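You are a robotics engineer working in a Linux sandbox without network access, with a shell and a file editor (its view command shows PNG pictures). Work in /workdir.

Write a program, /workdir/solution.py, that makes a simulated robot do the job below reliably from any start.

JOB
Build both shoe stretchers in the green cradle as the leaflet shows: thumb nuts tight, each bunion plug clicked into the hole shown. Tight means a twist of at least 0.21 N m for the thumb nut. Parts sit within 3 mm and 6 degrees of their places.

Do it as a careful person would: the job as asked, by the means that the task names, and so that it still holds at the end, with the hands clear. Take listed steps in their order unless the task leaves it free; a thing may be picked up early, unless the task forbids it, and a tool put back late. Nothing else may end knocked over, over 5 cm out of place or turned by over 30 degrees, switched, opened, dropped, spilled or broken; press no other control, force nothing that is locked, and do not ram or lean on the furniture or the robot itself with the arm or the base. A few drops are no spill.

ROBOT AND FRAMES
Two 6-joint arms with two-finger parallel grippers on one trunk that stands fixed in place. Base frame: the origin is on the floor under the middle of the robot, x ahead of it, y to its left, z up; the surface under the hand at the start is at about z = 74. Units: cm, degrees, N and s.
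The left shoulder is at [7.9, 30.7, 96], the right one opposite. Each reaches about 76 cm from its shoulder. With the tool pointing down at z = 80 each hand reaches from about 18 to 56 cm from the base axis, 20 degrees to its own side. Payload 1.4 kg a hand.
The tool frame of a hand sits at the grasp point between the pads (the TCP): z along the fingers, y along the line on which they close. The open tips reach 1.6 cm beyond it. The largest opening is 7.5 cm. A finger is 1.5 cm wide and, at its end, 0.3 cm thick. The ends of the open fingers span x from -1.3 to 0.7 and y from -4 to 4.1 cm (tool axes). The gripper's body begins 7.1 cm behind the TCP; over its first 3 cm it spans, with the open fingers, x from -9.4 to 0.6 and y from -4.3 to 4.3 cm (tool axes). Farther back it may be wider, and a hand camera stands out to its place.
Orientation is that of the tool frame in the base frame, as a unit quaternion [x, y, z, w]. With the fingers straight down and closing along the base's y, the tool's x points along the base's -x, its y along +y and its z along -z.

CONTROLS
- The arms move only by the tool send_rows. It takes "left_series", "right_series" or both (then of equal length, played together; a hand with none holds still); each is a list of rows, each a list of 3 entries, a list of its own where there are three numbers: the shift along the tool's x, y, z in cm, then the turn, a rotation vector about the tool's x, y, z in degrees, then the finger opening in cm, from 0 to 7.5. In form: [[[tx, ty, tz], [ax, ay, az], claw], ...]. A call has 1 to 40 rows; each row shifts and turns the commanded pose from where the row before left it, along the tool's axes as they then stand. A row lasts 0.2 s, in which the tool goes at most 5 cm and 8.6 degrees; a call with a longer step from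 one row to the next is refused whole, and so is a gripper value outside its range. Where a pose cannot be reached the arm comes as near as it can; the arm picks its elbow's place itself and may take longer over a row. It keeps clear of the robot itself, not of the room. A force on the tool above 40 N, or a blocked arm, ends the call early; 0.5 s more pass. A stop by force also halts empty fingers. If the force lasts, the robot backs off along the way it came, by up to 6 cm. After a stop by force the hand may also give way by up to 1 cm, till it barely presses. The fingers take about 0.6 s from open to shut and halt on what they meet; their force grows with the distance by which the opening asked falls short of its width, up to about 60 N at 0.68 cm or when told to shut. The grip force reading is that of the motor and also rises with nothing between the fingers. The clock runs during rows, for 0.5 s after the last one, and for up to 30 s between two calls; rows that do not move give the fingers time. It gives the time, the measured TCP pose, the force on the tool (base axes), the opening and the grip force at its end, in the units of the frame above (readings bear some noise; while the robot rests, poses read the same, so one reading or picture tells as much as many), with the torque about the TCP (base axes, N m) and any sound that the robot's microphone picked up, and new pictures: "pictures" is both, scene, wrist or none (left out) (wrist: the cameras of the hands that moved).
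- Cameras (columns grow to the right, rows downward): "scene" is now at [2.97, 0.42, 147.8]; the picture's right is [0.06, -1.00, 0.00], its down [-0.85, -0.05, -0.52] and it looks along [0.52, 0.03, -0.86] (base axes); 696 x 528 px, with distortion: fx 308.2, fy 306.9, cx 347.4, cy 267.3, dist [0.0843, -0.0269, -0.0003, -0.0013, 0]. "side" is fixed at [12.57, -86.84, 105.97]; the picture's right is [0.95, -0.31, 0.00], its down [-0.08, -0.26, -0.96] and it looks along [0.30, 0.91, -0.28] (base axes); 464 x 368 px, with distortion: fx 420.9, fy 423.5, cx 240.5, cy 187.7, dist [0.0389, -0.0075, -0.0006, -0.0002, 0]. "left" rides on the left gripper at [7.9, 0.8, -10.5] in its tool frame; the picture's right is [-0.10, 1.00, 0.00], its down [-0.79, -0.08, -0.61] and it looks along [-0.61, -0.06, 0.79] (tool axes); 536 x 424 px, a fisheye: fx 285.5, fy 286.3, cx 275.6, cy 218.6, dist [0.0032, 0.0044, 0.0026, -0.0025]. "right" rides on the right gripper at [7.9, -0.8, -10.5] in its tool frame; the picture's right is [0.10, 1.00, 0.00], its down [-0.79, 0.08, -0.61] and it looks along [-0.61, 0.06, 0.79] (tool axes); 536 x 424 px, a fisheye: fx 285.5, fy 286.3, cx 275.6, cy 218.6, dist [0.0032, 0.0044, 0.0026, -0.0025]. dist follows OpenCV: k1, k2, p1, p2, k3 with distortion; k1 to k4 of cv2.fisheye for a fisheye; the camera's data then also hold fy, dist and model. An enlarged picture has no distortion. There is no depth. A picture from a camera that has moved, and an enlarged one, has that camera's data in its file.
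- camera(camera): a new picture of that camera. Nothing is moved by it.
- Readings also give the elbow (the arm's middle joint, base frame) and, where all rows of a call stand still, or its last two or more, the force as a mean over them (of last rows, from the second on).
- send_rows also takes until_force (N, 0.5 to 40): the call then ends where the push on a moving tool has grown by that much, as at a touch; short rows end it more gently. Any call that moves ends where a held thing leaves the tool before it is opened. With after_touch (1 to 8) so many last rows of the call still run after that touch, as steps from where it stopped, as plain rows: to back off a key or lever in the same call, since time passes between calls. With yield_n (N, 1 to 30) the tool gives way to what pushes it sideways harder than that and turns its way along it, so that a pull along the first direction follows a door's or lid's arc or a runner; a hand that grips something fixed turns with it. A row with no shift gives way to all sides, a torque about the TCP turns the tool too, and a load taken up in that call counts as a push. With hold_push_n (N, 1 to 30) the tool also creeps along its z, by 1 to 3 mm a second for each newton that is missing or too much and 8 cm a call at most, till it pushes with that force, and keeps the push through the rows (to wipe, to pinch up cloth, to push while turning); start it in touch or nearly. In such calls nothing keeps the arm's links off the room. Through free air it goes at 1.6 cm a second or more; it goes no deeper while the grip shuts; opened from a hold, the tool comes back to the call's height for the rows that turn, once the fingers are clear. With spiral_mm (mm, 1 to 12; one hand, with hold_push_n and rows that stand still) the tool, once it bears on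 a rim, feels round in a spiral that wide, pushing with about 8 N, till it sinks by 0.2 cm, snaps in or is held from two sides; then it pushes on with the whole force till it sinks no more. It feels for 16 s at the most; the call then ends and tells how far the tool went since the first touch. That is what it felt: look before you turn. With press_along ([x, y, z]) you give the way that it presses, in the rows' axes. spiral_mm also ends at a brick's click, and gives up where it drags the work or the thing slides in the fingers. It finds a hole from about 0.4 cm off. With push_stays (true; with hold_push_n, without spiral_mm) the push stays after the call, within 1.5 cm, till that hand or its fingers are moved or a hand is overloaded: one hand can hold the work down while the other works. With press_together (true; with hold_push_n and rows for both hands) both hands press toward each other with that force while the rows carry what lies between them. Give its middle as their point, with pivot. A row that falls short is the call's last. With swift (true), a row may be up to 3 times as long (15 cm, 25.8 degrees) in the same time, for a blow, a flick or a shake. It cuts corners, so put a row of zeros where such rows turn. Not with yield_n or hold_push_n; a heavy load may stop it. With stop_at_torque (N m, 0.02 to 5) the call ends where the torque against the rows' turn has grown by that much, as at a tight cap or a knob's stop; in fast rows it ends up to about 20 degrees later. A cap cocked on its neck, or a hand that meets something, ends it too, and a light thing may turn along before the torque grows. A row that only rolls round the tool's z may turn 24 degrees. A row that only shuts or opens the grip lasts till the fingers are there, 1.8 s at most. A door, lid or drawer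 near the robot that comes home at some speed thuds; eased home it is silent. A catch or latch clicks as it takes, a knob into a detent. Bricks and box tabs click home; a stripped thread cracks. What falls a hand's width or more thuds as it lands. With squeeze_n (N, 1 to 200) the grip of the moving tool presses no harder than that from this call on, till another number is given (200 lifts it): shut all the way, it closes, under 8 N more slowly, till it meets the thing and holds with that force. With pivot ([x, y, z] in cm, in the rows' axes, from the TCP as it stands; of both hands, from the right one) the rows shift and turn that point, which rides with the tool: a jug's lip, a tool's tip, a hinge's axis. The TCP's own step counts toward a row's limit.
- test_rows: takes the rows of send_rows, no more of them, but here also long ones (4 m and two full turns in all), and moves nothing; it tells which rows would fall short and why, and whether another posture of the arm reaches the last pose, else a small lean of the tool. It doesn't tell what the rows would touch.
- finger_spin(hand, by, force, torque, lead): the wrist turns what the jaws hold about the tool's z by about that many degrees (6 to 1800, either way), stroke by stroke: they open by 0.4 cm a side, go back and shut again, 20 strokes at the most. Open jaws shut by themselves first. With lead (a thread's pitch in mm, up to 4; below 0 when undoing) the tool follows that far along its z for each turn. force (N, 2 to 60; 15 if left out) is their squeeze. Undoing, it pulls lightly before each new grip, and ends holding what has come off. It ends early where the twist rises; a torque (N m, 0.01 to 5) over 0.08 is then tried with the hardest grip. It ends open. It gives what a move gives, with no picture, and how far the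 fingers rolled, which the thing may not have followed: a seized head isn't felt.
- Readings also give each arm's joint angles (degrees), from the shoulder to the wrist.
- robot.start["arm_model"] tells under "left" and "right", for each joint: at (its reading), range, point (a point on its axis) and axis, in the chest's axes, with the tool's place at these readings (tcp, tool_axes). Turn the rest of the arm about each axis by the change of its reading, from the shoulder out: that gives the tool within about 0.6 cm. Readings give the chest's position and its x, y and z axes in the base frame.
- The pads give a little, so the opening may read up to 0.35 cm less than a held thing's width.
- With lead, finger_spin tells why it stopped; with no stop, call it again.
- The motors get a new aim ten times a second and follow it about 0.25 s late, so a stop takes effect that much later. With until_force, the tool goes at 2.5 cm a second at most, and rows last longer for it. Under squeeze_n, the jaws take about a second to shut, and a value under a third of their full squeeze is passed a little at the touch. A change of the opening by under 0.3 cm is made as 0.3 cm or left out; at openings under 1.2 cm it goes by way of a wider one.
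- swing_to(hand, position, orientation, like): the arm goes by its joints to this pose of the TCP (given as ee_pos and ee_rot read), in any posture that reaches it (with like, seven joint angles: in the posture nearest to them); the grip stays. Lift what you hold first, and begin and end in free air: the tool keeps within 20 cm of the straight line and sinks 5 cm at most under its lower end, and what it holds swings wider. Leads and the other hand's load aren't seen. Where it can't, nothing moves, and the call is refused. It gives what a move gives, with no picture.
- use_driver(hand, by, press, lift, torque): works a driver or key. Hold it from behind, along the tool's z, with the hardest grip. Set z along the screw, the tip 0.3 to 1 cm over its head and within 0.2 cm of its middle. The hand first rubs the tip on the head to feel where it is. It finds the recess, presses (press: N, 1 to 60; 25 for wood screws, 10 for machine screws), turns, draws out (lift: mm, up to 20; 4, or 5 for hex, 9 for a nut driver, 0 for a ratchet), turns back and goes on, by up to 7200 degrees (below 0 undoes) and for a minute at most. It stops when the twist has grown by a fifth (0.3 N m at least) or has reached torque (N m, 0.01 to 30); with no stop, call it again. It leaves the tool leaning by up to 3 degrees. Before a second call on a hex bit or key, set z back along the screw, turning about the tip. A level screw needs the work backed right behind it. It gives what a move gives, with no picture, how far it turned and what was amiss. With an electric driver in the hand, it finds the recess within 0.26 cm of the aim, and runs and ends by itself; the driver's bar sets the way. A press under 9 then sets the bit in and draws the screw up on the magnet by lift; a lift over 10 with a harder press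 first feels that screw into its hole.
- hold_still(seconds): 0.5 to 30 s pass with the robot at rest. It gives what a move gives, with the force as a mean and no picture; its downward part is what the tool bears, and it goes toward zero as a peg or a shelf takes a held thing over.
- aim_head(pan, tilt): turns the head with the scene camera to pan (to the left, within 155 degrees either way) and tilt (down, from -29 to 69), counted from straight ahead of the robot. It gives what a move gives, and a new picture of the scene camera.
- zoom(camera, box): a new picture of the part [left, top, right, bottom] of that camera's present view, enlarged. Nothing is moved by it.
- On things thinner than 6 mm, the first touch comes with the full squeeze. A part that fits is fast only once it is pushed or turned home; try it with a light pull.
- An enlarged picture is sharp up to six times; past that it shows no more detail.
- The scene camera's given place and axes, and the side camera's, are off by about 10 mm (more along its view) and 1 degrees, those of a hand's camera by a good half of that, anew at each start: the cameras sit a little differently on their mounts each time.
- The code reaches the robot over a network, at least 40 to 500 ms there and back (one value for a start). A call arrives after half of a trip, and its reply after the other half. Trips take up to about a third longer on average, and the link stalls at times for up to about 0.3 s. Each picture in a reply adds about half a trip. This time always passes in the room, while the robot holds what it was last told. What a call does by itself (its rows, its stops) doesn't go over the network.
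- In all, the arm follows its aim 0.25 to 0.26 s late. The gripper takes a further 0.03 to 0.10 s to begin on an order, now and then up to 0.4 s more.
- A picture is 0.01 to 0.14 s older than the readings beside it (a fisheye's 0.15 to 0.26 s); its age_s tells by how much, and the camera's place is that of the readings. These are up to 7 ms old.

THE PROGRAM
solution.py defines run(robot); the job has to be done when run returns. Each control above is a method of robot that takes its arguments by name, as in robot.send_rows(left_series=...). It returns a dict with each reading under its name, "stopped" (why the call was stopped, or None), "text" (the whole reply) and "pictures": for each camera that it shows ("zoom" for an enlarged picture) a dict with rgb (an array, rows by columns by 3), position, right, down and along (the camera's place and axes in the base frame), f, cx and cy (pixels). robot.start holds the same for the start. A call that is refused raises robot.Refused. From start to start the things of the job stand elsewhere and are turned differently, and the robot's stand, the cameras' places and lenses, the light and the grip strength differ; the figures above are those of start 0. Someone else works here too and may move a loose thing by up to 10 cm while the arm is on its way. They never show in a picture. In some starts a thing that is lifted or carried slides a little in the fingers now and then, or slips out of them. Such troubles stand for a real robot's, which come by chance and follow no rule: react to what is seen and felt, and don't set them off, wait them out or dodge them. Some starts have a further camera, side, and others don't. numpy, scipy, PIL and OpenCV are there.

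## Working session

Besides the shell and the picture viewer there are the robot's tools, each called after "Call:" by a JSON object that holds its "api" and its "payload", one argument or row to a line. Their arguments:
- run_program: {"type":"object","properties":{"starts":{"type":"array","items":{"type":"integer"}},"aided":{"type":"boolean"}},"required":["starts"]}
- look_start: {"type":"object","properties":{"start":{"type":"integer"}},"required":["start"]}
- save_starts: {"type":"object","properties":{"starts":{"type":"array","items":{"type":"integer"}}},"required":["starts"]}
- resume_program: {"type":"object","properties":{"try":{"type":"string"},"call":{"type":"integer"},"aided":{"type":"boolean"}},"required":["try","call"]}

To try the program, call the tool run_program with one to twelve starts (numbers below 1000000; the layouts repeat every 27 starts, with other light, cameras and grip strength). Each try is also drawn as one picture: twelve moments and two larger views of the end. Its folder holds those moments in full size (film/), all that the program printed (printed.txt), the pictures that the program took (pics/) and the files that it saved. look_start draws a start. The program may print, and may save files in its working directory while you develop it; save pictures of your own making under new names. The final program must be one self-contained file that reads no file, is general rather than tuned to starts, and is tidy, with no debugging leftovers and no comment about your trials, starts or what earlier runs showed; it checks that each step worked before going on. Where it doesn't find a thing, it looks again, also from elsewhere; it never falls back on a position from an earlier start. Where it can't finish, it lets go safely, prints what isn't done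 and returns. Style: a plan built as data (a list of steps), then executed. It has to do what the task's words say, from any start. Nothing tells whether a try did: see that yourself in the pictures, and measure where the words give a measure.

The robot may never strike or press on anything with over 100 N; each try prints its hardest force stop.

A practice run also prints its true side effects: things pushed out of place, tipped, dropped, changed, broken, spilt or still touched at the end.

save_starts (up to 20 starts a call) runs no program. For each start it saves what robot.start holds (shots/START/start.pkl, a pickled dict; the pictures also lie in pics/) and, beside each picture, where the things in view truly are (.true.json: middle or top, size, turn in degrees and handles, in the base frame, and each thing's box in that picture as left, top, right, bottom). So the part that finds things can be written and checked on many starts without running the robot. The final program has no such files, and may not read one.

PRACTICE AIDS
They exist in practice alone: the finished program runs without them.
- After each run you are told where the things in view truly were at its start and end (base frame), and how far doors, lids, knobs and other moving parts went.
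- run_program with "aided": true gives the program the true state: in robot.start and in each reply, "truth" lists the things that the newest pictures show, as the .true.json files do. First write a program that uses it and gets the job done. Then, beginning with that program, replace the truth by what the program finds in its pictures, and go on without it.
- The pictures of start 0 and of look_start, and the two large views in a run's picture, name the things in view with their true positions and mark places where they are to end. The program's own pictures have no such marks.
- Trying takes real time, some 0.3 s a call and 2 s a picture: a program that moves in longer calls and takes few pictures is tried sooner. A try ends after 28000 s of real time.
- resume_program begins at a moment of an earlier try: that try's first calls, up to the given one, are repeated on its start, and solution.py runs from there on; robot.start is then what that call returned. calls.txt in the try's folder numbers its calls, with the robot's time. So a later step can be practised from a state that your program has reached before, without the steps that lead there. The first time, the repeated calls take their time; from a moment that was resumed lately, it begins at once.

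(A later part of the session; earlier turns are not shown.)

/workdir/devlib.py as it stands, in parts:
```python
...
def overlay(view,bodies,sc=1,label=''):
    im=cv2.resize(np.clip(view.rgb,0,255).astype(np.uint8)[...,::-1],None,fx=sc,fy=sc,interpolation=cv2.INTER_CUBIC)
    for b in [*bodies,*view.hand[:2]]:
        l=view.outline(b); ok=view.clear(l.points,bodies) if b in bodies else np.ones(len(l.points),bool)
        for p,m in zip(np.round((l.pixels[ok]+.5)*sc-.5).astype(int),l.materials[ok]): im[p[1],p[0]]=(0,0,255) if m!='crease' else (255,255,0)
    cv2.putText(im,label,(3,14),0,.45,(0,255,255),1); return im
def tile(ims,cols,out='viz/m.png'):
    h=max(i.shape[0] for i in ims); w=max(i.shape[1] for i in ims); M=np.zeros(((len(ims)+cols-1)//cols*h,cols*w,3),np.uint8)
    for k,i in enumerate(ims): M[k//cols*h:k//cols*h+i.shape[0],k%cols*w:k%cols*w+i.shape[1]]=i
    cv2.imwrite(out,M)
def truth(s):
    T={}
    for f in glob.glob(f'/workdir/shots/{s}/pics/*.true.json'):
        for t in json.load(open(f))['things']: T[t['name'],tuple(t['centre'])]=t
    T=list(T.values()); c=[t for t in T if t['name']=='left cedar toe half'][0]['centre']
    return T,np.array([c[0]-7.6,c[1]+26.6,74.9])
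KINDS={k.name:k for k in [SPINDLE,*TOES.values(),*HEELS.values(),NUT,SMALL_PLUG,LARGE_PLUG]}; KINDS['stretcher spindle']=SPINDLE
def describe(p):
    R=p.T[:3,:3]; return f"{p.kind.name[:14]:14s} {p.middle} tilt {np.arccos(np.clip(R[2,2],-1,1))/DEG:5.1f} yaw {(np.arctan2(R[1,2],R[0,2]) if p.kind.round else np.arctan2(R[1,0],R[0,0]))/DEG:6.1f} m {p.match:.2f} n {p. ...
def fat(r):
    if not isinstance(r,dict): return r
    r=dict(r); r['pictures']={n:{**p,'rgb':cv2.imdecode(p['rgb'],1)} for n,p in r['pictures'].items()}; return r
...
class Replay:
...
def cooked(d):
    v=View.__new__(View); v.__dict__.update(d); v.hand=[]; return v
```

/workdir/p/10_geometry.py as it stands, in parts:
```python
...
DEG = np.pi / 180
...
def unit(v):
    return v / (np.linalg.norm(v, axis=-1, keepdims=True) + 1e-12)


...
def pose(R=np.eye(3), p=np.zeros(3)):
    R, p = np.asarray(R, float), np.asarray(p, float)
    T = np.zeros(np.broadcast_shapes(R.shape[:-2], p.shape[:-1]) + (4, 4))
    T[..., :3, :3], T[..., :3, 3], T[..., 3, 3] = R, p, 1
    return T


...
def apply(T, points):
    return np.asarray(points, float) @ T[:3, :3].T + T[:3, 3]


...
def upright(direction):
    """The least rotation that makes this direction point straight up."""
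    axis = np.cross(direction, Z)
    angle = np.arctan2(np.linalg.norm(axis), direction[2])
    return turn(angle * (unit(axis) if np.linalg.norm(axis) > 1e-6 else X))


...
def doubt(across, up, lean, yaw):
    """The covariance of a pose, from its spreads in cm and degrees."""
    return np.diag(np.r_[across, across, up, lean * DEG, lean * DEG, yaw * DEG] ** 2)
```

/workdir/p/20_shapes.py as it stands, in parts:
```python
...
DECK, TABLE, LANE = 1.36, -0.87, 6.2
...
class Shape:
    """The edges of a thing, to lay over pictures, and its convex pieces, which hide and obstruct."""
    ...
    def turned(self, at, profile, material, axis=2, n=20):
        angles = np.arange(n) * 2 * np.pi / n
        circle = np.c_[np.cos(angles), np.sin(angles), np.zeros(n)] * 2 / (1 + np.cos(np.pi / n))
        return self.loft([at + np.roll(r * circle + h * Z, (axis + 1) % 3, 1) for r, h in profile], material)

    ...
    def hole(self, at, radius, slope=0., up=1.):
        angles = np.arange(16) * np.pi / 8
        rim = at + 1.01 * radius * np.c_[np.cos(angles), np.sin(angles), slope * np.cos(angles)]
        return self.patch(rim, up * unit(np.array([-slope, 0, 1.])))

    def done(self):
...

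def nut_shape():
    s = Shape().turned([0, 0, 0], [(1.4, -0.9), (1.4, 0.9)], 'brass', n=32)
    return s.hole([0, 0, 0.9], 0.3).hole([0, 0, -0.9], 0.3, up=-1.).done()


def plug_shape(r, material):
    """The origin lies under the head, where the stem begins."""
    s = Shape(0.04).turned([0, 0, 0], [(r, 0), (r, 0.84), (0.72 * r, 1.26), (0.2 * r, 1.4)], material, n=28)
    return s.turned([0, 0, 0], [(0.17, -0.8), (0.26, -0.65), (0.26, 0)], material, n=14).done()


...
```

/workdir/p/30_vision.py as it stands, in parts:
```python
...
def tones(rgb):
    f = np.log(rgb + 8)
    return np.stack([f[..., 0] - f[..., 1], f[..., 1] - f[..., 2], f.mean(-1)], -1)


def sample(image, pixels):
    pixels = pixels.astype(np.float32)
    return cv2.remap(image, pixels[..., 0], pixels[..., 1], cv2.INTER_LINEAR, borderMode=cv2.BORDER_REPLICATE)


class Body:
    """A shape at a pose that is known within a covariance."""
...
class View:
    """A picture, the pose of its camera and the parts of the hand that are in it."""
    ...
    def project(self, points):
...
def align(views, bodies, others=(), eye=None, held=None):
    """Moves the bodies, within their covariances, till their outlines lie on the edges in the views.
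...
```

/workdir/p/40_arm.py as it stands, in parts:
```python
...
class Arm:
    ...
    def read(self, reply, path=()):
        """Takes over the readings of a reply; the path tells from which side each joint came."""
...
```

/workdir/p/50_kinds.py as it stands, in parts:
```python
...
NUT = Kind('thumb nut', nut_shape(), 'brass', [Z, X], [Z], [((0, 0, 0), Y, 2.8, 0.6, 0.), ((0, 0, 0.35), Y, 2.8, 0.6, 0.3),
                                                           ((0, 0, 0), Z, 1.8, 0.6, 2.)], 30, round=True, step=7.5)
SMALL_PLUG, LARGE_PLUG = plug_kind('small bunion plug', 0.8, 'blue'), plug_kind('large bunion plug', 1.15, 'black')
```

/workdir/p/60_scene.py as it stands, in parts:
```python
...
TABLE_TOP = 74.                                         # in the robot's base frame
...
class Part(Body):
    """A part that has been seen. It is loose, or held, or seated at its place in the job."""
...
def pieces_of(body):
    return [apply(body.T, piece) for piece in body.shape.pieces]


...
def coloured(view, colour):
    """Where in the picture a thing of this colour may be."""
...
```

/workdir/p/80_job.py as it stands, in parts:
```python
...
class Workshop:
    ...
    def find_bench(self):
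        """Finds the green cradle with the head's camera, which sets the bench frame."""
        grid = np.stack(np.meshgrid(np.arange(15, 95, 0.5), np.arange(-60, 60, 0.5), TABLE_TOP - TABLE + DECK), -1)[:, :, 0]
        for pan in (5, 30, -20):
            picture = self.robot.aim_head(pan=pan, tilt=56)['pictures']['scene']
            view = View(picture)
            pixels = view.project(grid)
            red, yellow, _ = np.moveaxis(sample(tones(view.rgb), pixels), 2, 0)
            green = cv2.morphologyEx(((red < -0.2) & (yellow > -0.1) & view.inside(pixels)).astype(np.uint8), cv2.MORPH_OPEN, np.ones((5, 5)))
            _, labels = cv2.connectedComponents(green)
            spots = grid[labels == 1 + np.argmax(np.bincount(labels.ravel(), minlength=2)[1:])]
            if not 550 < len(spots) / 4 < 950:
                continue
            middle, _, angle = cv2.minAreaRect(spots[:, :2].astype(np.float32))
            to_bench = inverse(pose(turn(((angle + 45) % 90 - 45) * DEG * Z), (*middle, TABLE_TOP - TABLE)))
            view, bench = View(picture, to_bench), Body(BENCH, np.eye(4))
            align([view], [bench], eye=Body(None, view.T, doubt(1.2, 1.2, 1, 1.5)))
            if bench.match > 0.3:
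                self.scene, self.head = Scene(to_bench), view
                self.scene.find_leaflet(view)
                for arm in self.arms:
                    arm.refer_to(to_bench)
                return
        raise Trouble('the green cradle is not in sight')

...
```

View /workdir/viz/m.png

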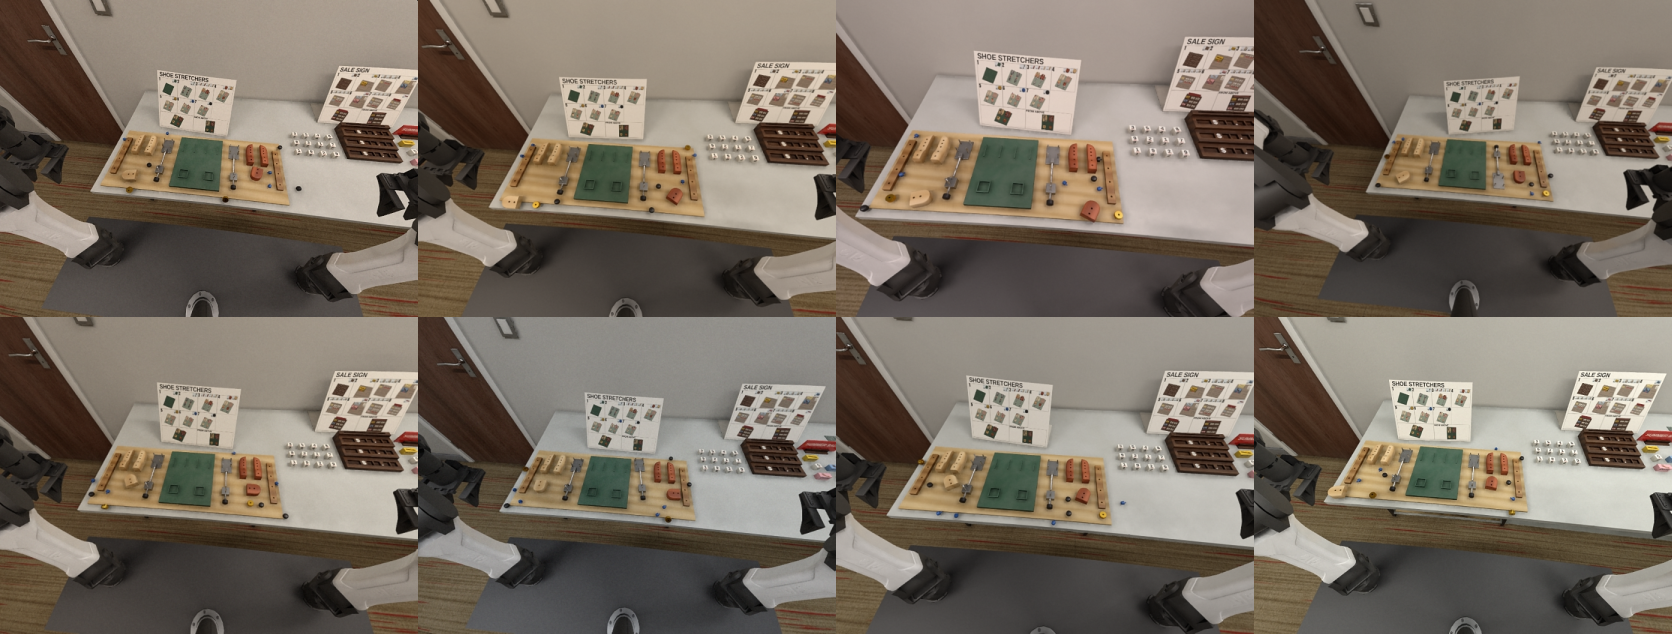

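```bash
cd /workdir; python3 - <<'E'
s=open('p/80_job.py').read()
old=s[s.index("            red, yellow, _ = np.moveaxis(sample(tones(view.rgb), pixels), 2, 0)"):s.index("            _, labels = cv2.connectedComponents(green)")]
new="""            F, inside = sample(tones(view.rgb), pixels), view.inside(pixels)
            red, yellow, _ = np.moveaxis(F - np.median(F[inside], 0), 2, 0)
            green = cv2.morphologyEx(((red < -0.17) & (yellow > -0.2) & inside).astype(np.uint8), cv2.MORPH_OPEN, np.ones((5, 5)))
"""
s=s.replace(old,new); open('p/80_job.py','w').write(s)
E
cat > t3.py <<'E'
exec(open('devlib.py').read())
for s in (1,5,8,10,11,2,6,16):
    R=Replay(13,s)
    pics=[fat(r)['pictures']['scene'] for n,k,r in R.log if n=='aim_head']
    for picture in pics[:2]:
        grid = np.stack(np.meshgrid(np.arange(15, 95, 0.5), np.arange(-60, 60, 0.5), TABLE_TOP - TABLE + DECK), -1)[:, :, 0]
        view = View(picture); pixels = view.project(grid)
        F, inside = sample(tones(view.rgb), pixels), view.inside(pixels)
        red, yellow, _ = np.moveaxis(F - np.median(F[inside], 0), 2, 0)
        T,o=truth(s)
        near=(np.abs(grid[...,0]-o[0])<12)&(np.abs(grid[...,1]-o[1])<9)
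        green = cv2.morphologyEx(((red < -0.17) & (yellow > -0.2) & inside).astype(np.uint8), cv2.MORPH_OPEN, np.ones((5, 5)))
        _, labels = cv2.connectedComponents(green)
        spots = grid[labels == 1 + np.argmax(np.bincount(labels.ravel(), minlength=2)[1:])]
        print(s,len(spots)/4,np.percentile(red[near],[10,50,90]),np.percentile(yellow[near],[10,50,90]))
ims=[];ls=[]
for s in (2,6,16):
    D=pickle.load(open(f'runs/013_start{s}/data.pkl','rb'))
    for t,p,v,z in D['close']:
        if z: ims.append(cv2.resize(np.clip(z['rgb'].astype(np.float32),0,255).astype(np.uint8)[...,::-1],(500,500))); print(s,t['centre'],t.get('size'),t.get('turn'),p)
    R=Replay(13,s)
    zs=[fat(r)['pictures']['zoom']['rgb'] for n,k,r in R.log if n=='zoom' and k['camera']=='scene']
    ls.append(zs[-1][...,::-1])
tile(ims,3)
tile(ls,3,'viz/n.png')
E
python3 t3.py
```

```text
1 723.25 [-0.32 -0.28 -0.25] [0.07 0.09 0.11]
1 717.25 [-0.32 -0.28 -0.25] [0.08 0.1  0.12]
5 709.75 [-0.32 -0.29 -0.26] [0.14 0.15 0.17]
5 716.0 [-0.31 -0.29 -0.25] [0.14 0.15 0.17]
8 707.5 [-0.3  -0.27 -0.23] [0.1  0.12 0.14]
8 708.5 [-0.29 -0.26 -0.23] [0.1  0.11 0.13]
10 675.0 [-0.32 -0.29 -0.25] [0.07 0.09 0.1 ]
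10 690.25 [-0.32 -0.29 -0.25] [0.08 0.1  0.12]
11 711.5 [-0.33 -0.29 -0.26] [0.1  0.12 0.14]
11 720.5 [-0.32 -0.29 -0.26] [0.08 0.1  0.12]
2 696.75 [-0.34 -0.31 -0.27] [0.08 0.1  0.12]
6 706.25 [-0.33 -0.3  -0.26] [0.11 0.13 0.15]
16 693.5 [-0.33 -0.29 -0.26] [0.06 0.07 0.09]
2 [31.7, -16.9, 75.3] [2.8, 2.8, 1.8] None [-18.8 -31.4   0.4]
2 [53.7, 59.9, 74.9] [2.8, 2.8, 1.8] None [ 3.2 45.4  0. ]
6 [35.8, -20.9, 75.8] [2.8, 2.8, 1.8] None [-14.7 -40.4   0.9]
16 [36.3, -17.3, 75.4] [2.8, 2.8, 1.8] None [-19.2 -36.8   0.5]
16 [38.6, 45.8, 75.8] [2.8, 2.8, 1.8] None [-16.9  26.3   0.9]
```

View /workdir/viz/m.png

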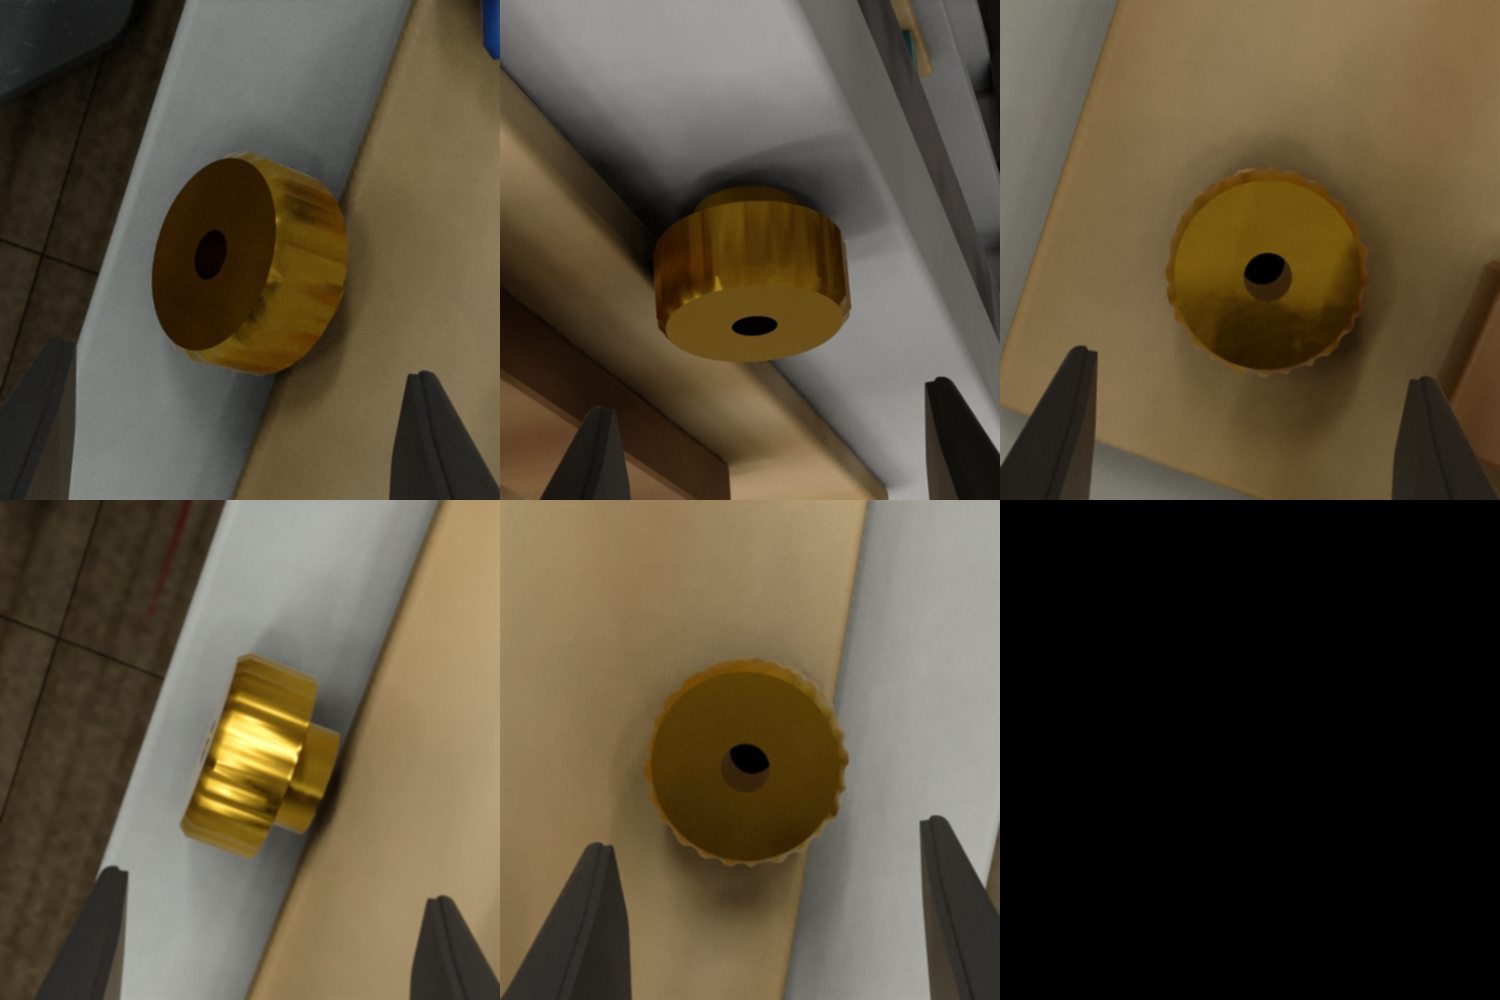

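View /workdir/viz/n.png

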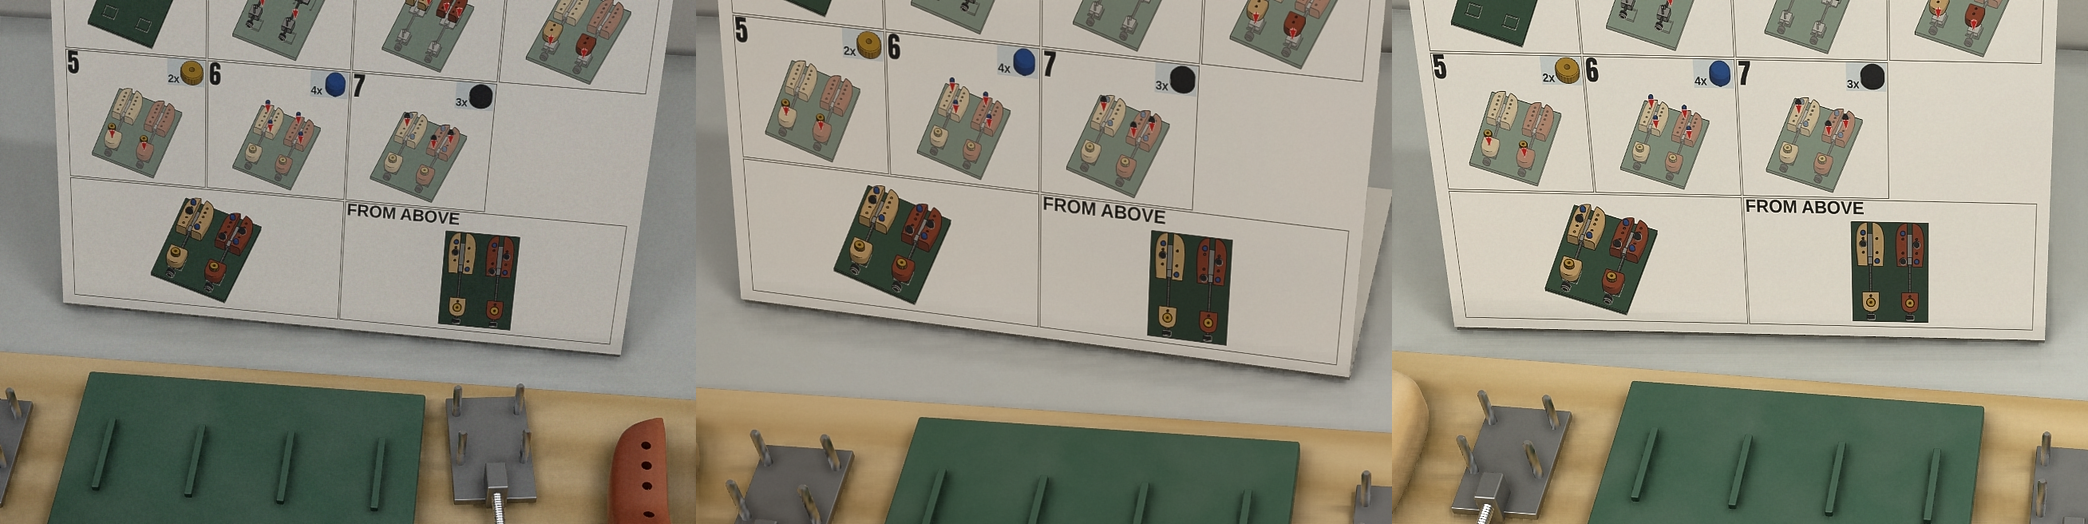

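```bash
cd /workdir; cat > t3.py <<'E'
exec(open('devlib.py').read())
ims=[]
for s in (2,6,16):
    D=pickle.load(open(f'runs/013_start{s}/data.pkl','rb'))
    R=Replay(13,s)
    z=[fat(r)['pictures']['zoom'] for n,k,r in R.log if n=='zoom' and k['camera']=='scene'][-1]
    v=View(z); v.T=D['head']['T']
    u,w=np.meshgrid(np.linspace(-6,-13.5,375),np.linspace(9,0.5,425))
    P=apply(D['leaflet'],np.stack([w,u,0*u],-1).reshape(-1,3))
    im=cv2.remap(z['rgb'],*v.project(P).reshape(425,375,2).astype(np.float32).transpose(2,0,1),cv2.INTER_CUBIC)
    ims.append(np.clip(im[...,::-1]*1.6,0,255).astype(np.uint8))
def nut(boss=0.77,b=-0.33):
    s = Shape().turned([0, 0, 0], [(1.39, b), (1.39, 0.75), (1.26, 0.9)], 'brass', n=32)
    s.turned([0,0,0],[(boss,-0.9),(boss,b)],'brass',n=20)
    return s.hole([0, 0, 0.9], 0.32).hole([0, 0, -0.9], 0.32, up=-1.).done()
N=nut()
for s,i,ax in ((16,0,-X),(2,0,unit(np.array([-1,0,.8]))),(2,1,Z)):
    D=pickle.load(open(f'runs/013_start{s}/data.pkl','rb'))
    t,p,v,z=[c for c in D['close'] if c[3]][i]
    z=cooked(z); z.rgb=z.rgb.astype(np.float32)
    b=Body(N,pose(upright(ax).T,p))
    for k in range(3):
        b.cov=doubt(.3,.3,8,8) if k==0 else doubt(.1,.1,3,3); align([z],[b])
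    print(b.T[:3,3],b.T[:3,2],b.match)
    ims.append(overlay(z,[b])[60:485,80:455])
tile(ims,3)
E
python3 t3.py
```

```text
[-19.02 -36.79   0.29] [-1.   -0.   -0.02] 0.6667328817170098
[-18.7  -31.44   0.47] [-0.81 -0.01  0.58] 0.7495141191666159
[ 2.9  45.28  0.06] [0.02 0.01 1.  ] 0.7124397523863273
```

View /workdir/viz/m.png

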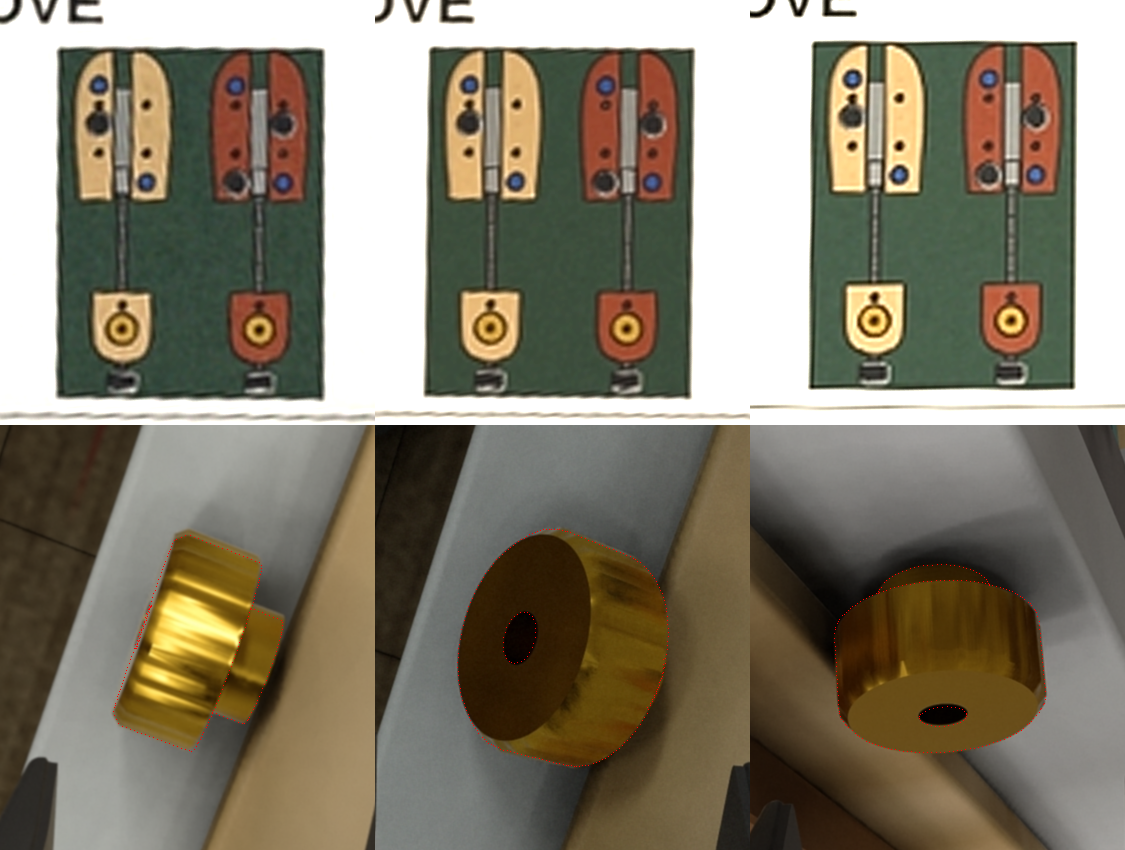

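```bash
cd /workdir; python3 - <<'E'
s=open('p/20_shapes.py').read()
old=s[s.index("def nut_shape():"):s.index("def plug_shape")]
new='''def nut_shape():
    s = Shape().turned([0, 0, 0], [(1.39, -0.36), (1.39, 0.74), (1.27, 0.9)], 'brass', n=32)
    s.turned([0, 0, 0], [(0.77, -0.9), (0.77, -0.36)], 'brass')
    return s.hole([0, 0, 0.9], 0.32).hole([0, 0, -0.9], 0.32, up=-1.).done()


'''
open('p/20_shapes.py','w').write(s.replace(old,new))
E
cat > t3.py <<'E'
exec(open('devlib.py').read())
ims=[]
for s in (2,6,16):
    D=pickle.load(open(f'runs/013_start{s}/data.pkl','rb'))
    for t,p,v,z in D['close']:
        print(s,{k:v for k,v in t.items() if k not in('box','size','centre')},p)
        v=cooked(v); v.rgb=v.rgb.astype(np.float32)
        c=np.round(v.project(p)).astype(int)
        col={'th':'brass','sm':'blue','la':'black'}[t['name'][:2]]
        m=coloured(v,col)
        a=np.clip(v.rgb[c[1]-36:c[1]+36,c[0]-36:c[0]+36,::-1]*1.3,0,255).astype(np.uint8); b=np.repeat(m[c[1]-36:c[1]+36,c[0]-36:c[0]+36,None],3,2).astype(np.uint8)*255
        ims.append(cv2.resize(np.hstack([a,b]),None,fx=2,fy=2,interpolation=cv2.INTER_CUBIC))
tile(ims,5)
E
python3 t3.py
```

```text
2 {'name': 'large bunion plug', 'yaw': -156.0, 'tilt': 0, 'foot_top_z': [74.9, 77.1]} [  0.6 -43.1   1.1]
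2 {'name': 'thumb nut', 'yaw': -25.0, 'tilt': 54, 'foot_top_z': [73.4, 77.2]} [-18.8 -31.4   0.4]
2 {'name': 'small bunion plug', 'yaw': 164.0, 'tilt': 90, 'foot_top_z': [74.9, 76.5]} [-13.  -30.    0.8]
2 {'name': 'small bunion plug', 'yaw': 153.0, 'tilt': 90, 'foot_top_z': [74.9, 76.5]} [-17.2 -26.7   0.8]
2 {'name': 'small bunion plug', 'yaw': 63.0, 'tilt': 90, 'foot_top_z': [74.9, 76.5]} [-16.3  38.8   0.8]
2 {'name': 'large bunion plug', 'yaw': 126.0, 'tilt': 0, 'foot_top_z': [74.0, 76.2]} [-18.5  44.4   0.2]
2 {'name': 'small bunion plug', 'yaw': 33.0, 'tilt': 90, 'foot_top_z': [74.0, 75.6]} [-10.   45.2  -0.1]
2 {'name': 'thumb nut', 'yaw': -48.0, 'tilt': 0, 'foot_top_z': [74.0, 75.8]} [ 3.2 45.4  0. ]
6 {'name': 'small bunion plug', 'yaw': 11.0, 'tilt': 90, 'foot_top_z': [73.9, 75.7]} [ -7.5 -50.1  -0.1]
6 {'name': 'thumb nut', 'yaw': 104.0, 'tilt': 0, 'foot_top_z': [74.9, 76.7]} [-14.7 -40.4   0.9]
6 {'name': 'large bunion plug', 'yaw': -58.0, 'tilt': 0, 'foot_top_z': [74.9, 77.1]} [-15.3 -26.6   1.1]
6 {'name': 'small bunion plug', 'yaw': 157.0, 'tilt': 90, 'foot_top_z': [74.0, 75.6]} [-19.2 -20.7  -0.1]
6 {'name': 'small bunion plug', 'yaw': 143.0, 'tilt': 152, 'foot_top_z': [73.7, 76.5]} [-19.4  19.4   0.2]
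6 {'name': 'small bunion plug', 'yaw': -145.0, 'tilt': 90, 'foot_top_z': [73.9, 75.7]} [-18.8  26.7  -0.1]
6 {'name': 'large bunion plug', 'yaw': 62.0, 'tilt': 0, 'foot_top_z': [74.9, 77.1]} [-6.6 35.3  1.1]
16 {'name': 'small bunion plug', 'yaw': -117.0, 'tilt': 90, 'foot_top_z': [74.9, 76.5]} [-12.5 -37.5   0.8]
16 {'name': 'thumb nut', 'yaw': -90.0, 'tilt': 90, 'foot_top_z': [73.5, 77.3]} [-19.2 -36.8   0.5]
16 {'name': 'large bunion plug', 'yaw': 2.0, 'tilt': 0, 'foot_top_z': [74.9, 77.1]} [ -4.1 -36.    1.1]
16 {'name': 'large bunion plug', 'yaw': -114.0, 'tilt': 0, 'foot_top_z': [74.9, 77.1]} [-5.6 24.7  1.1]
16 {'name': 'thumb nut', 'yaw': 143.0, 'tilt': 0, 'foot_top_z': [74.9, 76.7]} [-16.9  26.3   0.9]
16 {'name': 'small bunion plug', 'yaw': -2.0, 'tilt': 90, 'foot_top_z': [74.9, 76.5]} [-2.4 28.3  0.8]
16 {'name': 'small bunion plug', 'yaw': -38.0, 'tilt': 90, 'foot_top_z': [74.9, 76.5]} [-9.7 36.1  0.8]
```

View /workdir/viz/m.png

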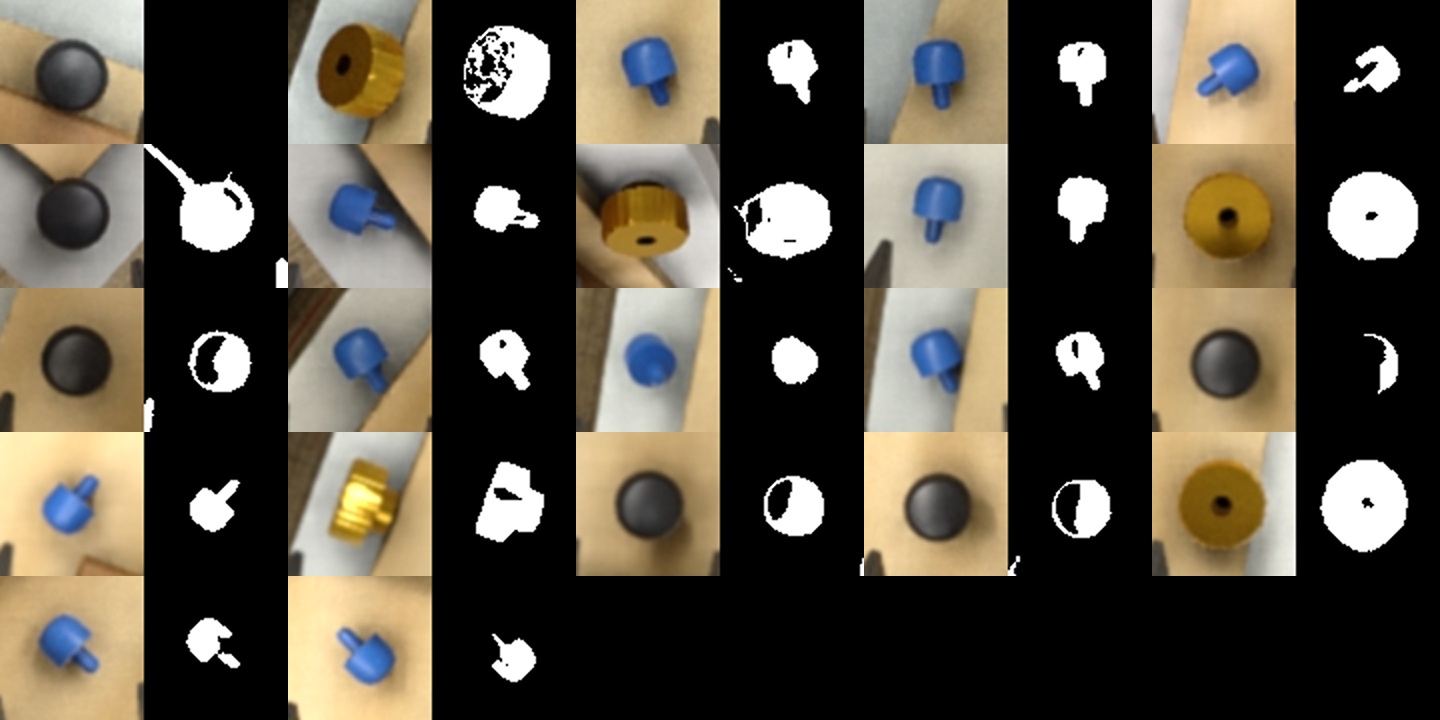

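```bash
cd /workdir; cat > t4.py <<'E'
exec(open('devlib.py').read())
def likeness(view, part):
    """Around a round part: the pixels, and how much each looks like the part (1) or its surroundings (-1)."""
    middle = apply(part.T, part.kind.anchor)
    scale = view.focal[0] / np.linalg.norm(middle - view.T[:3, 3])
    offsets = np.stack(np.meshgrid(*[np.linspace(-2.3, 2.3, 47)] * 2), -1)
    F = tones(sample(view.rgb, view.project(middle) + offsets * scale)) * (1, 1, 0.45)
    r = np.linalg.norm(offsets, axis=-1)
    near = [np.sort(np.linalg.norm(F[:, :, None] - F[where][::3], axis=-1), -1)[..., :4].mean(-1) for where in (r < part.kind.core, r > 2.)]
    return (near[1] - near[0]) / (near[1] + near[0] + 0.02), view.project(middle), scale
def cover(view, part, like):
    L, centre, scale = like
    m = np.zeros((47*4, 47*4), np.uint8)
    for piece in pieces_of(part):
        px = ((view.project(piece) - centre) / scale * 10 + 23) * 4 + 1.5
        cv2.fillConvexPoly(m, cv2.convexHull(np.round(px * 8).astype(np.int32)), 255, shift=3)
    m = cv2.resize(m, (47, 47), interpolation=cv2.INTER_AREA) / 255
    return (m * np.clip(2 * L, -1, 1)).sum() / 100
for k,a,c in ((NUT,(0,0,.27),.6),(SMALL_PLUG,(0,0,.62),.5),(LARGE_PLUG,(0,0,.62),.55)): k.anchor=np.array(a); k.core=c
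def axes():
    out=[Z,-Z]
    for t,n in ((25,6),(55,8),(90,12),(120,8),(152,6)):
        out+= [np.array([np.sin(t*DEG)*np.cos(a),np.sin(t*DEG)*np.sin(a),np.cos(t*DEG)]) for a in np.arange(n)*2*np.pi/n]
    return out
ims=[]
for s in (2,6,16):
    D=pickle.load(open(f'runs/013_start{s}/data.pkl','rb'))
    V=[cooked(v) for v in D['views']]
    for v in V: v.rgb=v.rgb.astype(np.float32)
    for t,p,v,z in D['close']:
        v=cooked(v); v.rgb=v.rgb.astype(np.float32); kind=KINDS[t['name']]
        t0=time.time()
        views=[v]+sorted([u for u in V if u.inside(u.project(p))],key=lambda u:np.linalg.norm(p-u.T[:3,3])/u.focal[0])[:2]
        part=Part(kind,pose(np.eye(3),p+(0,0,.2)-kind.anchor),doubt(.3,.3,1,1)); align(views,[part])
        mid=apply(part.T,kind.anchor)
        likes=[likeness(u,part) for u in views]
        H=[]
        for a in axes():
            R=upright(a).T; h=Part(kind,pose(R,mid-R@kind.anchor),doubt(.2,.2,10,10)); H.append(h)
            h.pre=sum(cover(u,h,l) for u,l in zip(views,likes))
        H=sorted(H,key=lambda h:-h.pre)[:10]
        for h in H:
            align(views,[h]); h.cv=np.mean([cover(u,h,l) for u,l in zip(views,likes)])
            h.score=h.cv/(kind.shape.radius**2*1.5)+h.match
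        H.sort(key=lambda h:-h.score); b=H[0]
        rival=next((h for h in H if h.T[:3,2]@b.T[:3,2]<.85),None)
        print(s,t['tilt'],p,describe(b),f'cv {b.cv:.2f} s {b.score:.2f} | rival',rival and f'{np.arccos(rival.T[2,2])/DEG:.0f} m {rival.match:.2f} cv {rival.cv:.2f} s {rival.score:.2f}',len(views),f'{time.time()-t0:.1f}s')
        row=[]
        for u,l in zip(views,likes):
            c=l[1]; w=2.3*l[2]; im=overlay(u,[b],3); M=np.array([[w*6/120,0,(c[0]-w+.33)*3],[0,w*6/120,(c[1]-w+.33)*3]])
            row.append(np.vstack([cv2.warpAffine(im,M,(120,120),flags=cv2.WARP_INVERSE_MAP|1),cv2.resize(np.repeat(np.clip(l[0]*2*127+128,0,255)[...,None],3,2).astype(np.uint8),(120,120))]))
        ims.append(np.hstack(row))
tile(ims,5)
E
python3 t4.py
```

```text
2 0 [  0.6 -43.1   1.1] large bunion p [  0.62 -43.01   1.01] tilt   0.1 yaw   16.6 m 0.82 n 92 cv 2.66 s 1.92 | rival 51 m 0.81 cv 2.67 s 1.90 3 0.4s
2 54 [-18.8 -31.4   0.4] thumb nut      [-18.68 -31.35   0.34] tilt  55.0 yaw  179.4 m 0.82 n 161 cv 4.97 s 2.15 | rival 15 m 0.61 cv 4.90 s 1.93 3 0.5s
2 90 [-13.  -30.    0.8] small bunion p [-12.91 -29.95   0.95] tilt  97.4 yaw  129.9 m 0.78 n 105 cv 1.90 s 1.79 | rival 3 m 0.76 cv 1.83 s 1.73 3 0.3s
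2 90 [-17.2 -26.7   0.8] small bunion p [-17.14 -26.68   0.87] tilt  96.4 yaw  115.3 m 0.78 n 96 cv 1.71 s 1.69 | rival 5 m 0.76 cv 1.68 s 1.65 3 0.3s
2 90 [-16.3  38.8   0.8] small bunion p [-16.2   38.77   0.82] tilt  93.9 yaw   44.5 m 0.76 n 106 cv 1.98 s 1.81 | rival 3 m 0.78 cv 1.86 s 1.76 3 0.3s
2 0 [-18.5  44.4   0.2] large bunion p [-18.49  44.43   0.33] tilt  55.9 yaw  -50.6 m 0.81 n 93 cv 3.63 s 2.30 | rival 6 m 0.82 cv 3.58 s 2.30 3 0.4s
2 90 [-10.   45.2  -0.1] small bunion p [-9.86 45.09 -0.04] tilt  90.2 yaw   32.3 m 0.70 n 116 cv 2.17 s 1.85 | rival 16 m 0.72 cv 2.10 s 1.84 3 0.3s
2 0 [ 3.2 45.4  0. ] thumb nut      [ 3.16 45.27 -0.02] tilt   3.0 yaw   50.5 m 0.83 n 150 cv 4.83 s 2.12 | rival 178 m 0.52 cv 4.74 s 1.78 3 0.4s
6 90 [ -7.5 -50.1  -0.1] small bunion p [ -7.6  -49.61  -0.15] tilt   3.2 yaw  148.9 m 0.75 n 66 cv 2.05 s 1.84 | rival 65 m 0.69 cv 2.05 s 1.78 3 0.3s
6 0 [-14.7 -40.4   0.9] thumb nut      [-14.61 -40.31   0.93] tilt   4.4 yaw -174.1 m 0.82 n 162 cv 6.28 s 2.50 | rival 54 m 0.58 cv 6.27 s 2.26 3 0.5s
6 0 [-15.3 -26.6   1.1] large bunion p [-15.2  -26.44   1.22] tilt  48.9 yaw  -99.8 m 0.83 n 96 cv 2.61 s 1.90 | rival 68 m 0.81 cv 2.58 s 1.87 3 0.4s
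6 90 [-19.2 -20.7  -0.1] small bunion p [-19.09 -20.65  -0.08] tilt  96.0 yaw  156.2 m 0.72 n 104 cv 2.27 s 1.92 | rival 19 m 0.73 cv 2.04 s 1.81 3 0.3s
6 152 [-19.4  19.4   0.2] small bunion p [-19.41  19.41  -0.17] tilt  10.3 yaw  -38.2 m 0.81 n 68 cv 1.71 s 1.71 | rival 23 m 0.74 cv 1.60 s 1.59 3 0.3s
6 90 [-18.8  26.7  -0.1] small bunion p [-18.7   26.67  -0.06] tilt  93.9 yaw  125.1 m 0.70 n 104 cv 2.41 s 1.98 | rival 27 m 0.69 cv 2.18 s 1.85 3 0.3s
6 0 [-6.6 35.3  1.1] large bunion p [-6.44 35.17  1.25] tilt  61.4 yaw  155.1 m 0.81 n 103 cv 2.30 s 1.75 | rival 63 m 0.67 cv 2.25 s 1.60 3 0.4s
16 90 [-12.5 -37.5   0.8] small bunion p [-12.49 -37.47   0.84] tilt  90.1 yaw -111.0 m 0.74 n 107 cv 1.81 s 1.70 | rival 17 m 0.70 cv 1.55 s 1.53 3 0.3s
16 90 [-19.2 -36.8   0.5] thumb nut      [-19.11 -36.71   0.59] tilt  92.0 yaw -179.6 m 0.50 n 177 cv 1.92 s 1.01 | rival 69 m 0.36 cv 1.66 s 0.80 3 0.5s
16 0 [ -4.1 -36.    1.1] large bunion p [ -3.98 -36.07   1.24] tilt  66.0 yaw  131.4 m 0.78 n 101 cv 2.01 s 1.60 | rival 72 m 0.70 cv 1.99 s 1.52 3 0.4s
16 0 [-5.6 24.7  1.1] large bunion p [-5.47 24.71  1.16] tilt  46.6 yaw -144.9 m 0.81 n 94 cv 1.88 s 1.58 | rival 63 m 0.68 cv 1.91 s 1.46 3 0.3s
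16 0 [-16.9  26.3   0.9] thumb nut      [-16.76  26.29   0.84] tilt   4.4 yaw -135.7 m 0.83 n 165 cv 6.19 s 2.49 | rival 51 m 0.57 cv 6.32 s 2.27 3 0.4s
16 90 [-2.4 28.3  0.8] small bunion p [-2.08 28.21  0.51] tilt   6.3 yaw  103.2 m 0.57 n 68 cv 0.97 s 1.09 | rival 90 m 0.53 cv 0.98 s 1.05 3 0.3s
16 90 [-9.7 36.1  0.8] small bunion p [-9.59 35.96  0.77] tilt  91.0 yaw  -34.3 m 0.75 n 118 cv 1.88 s 1.75 | rival 2 m 0.71 cv 1.72 s 1.62 3 0.4s
```

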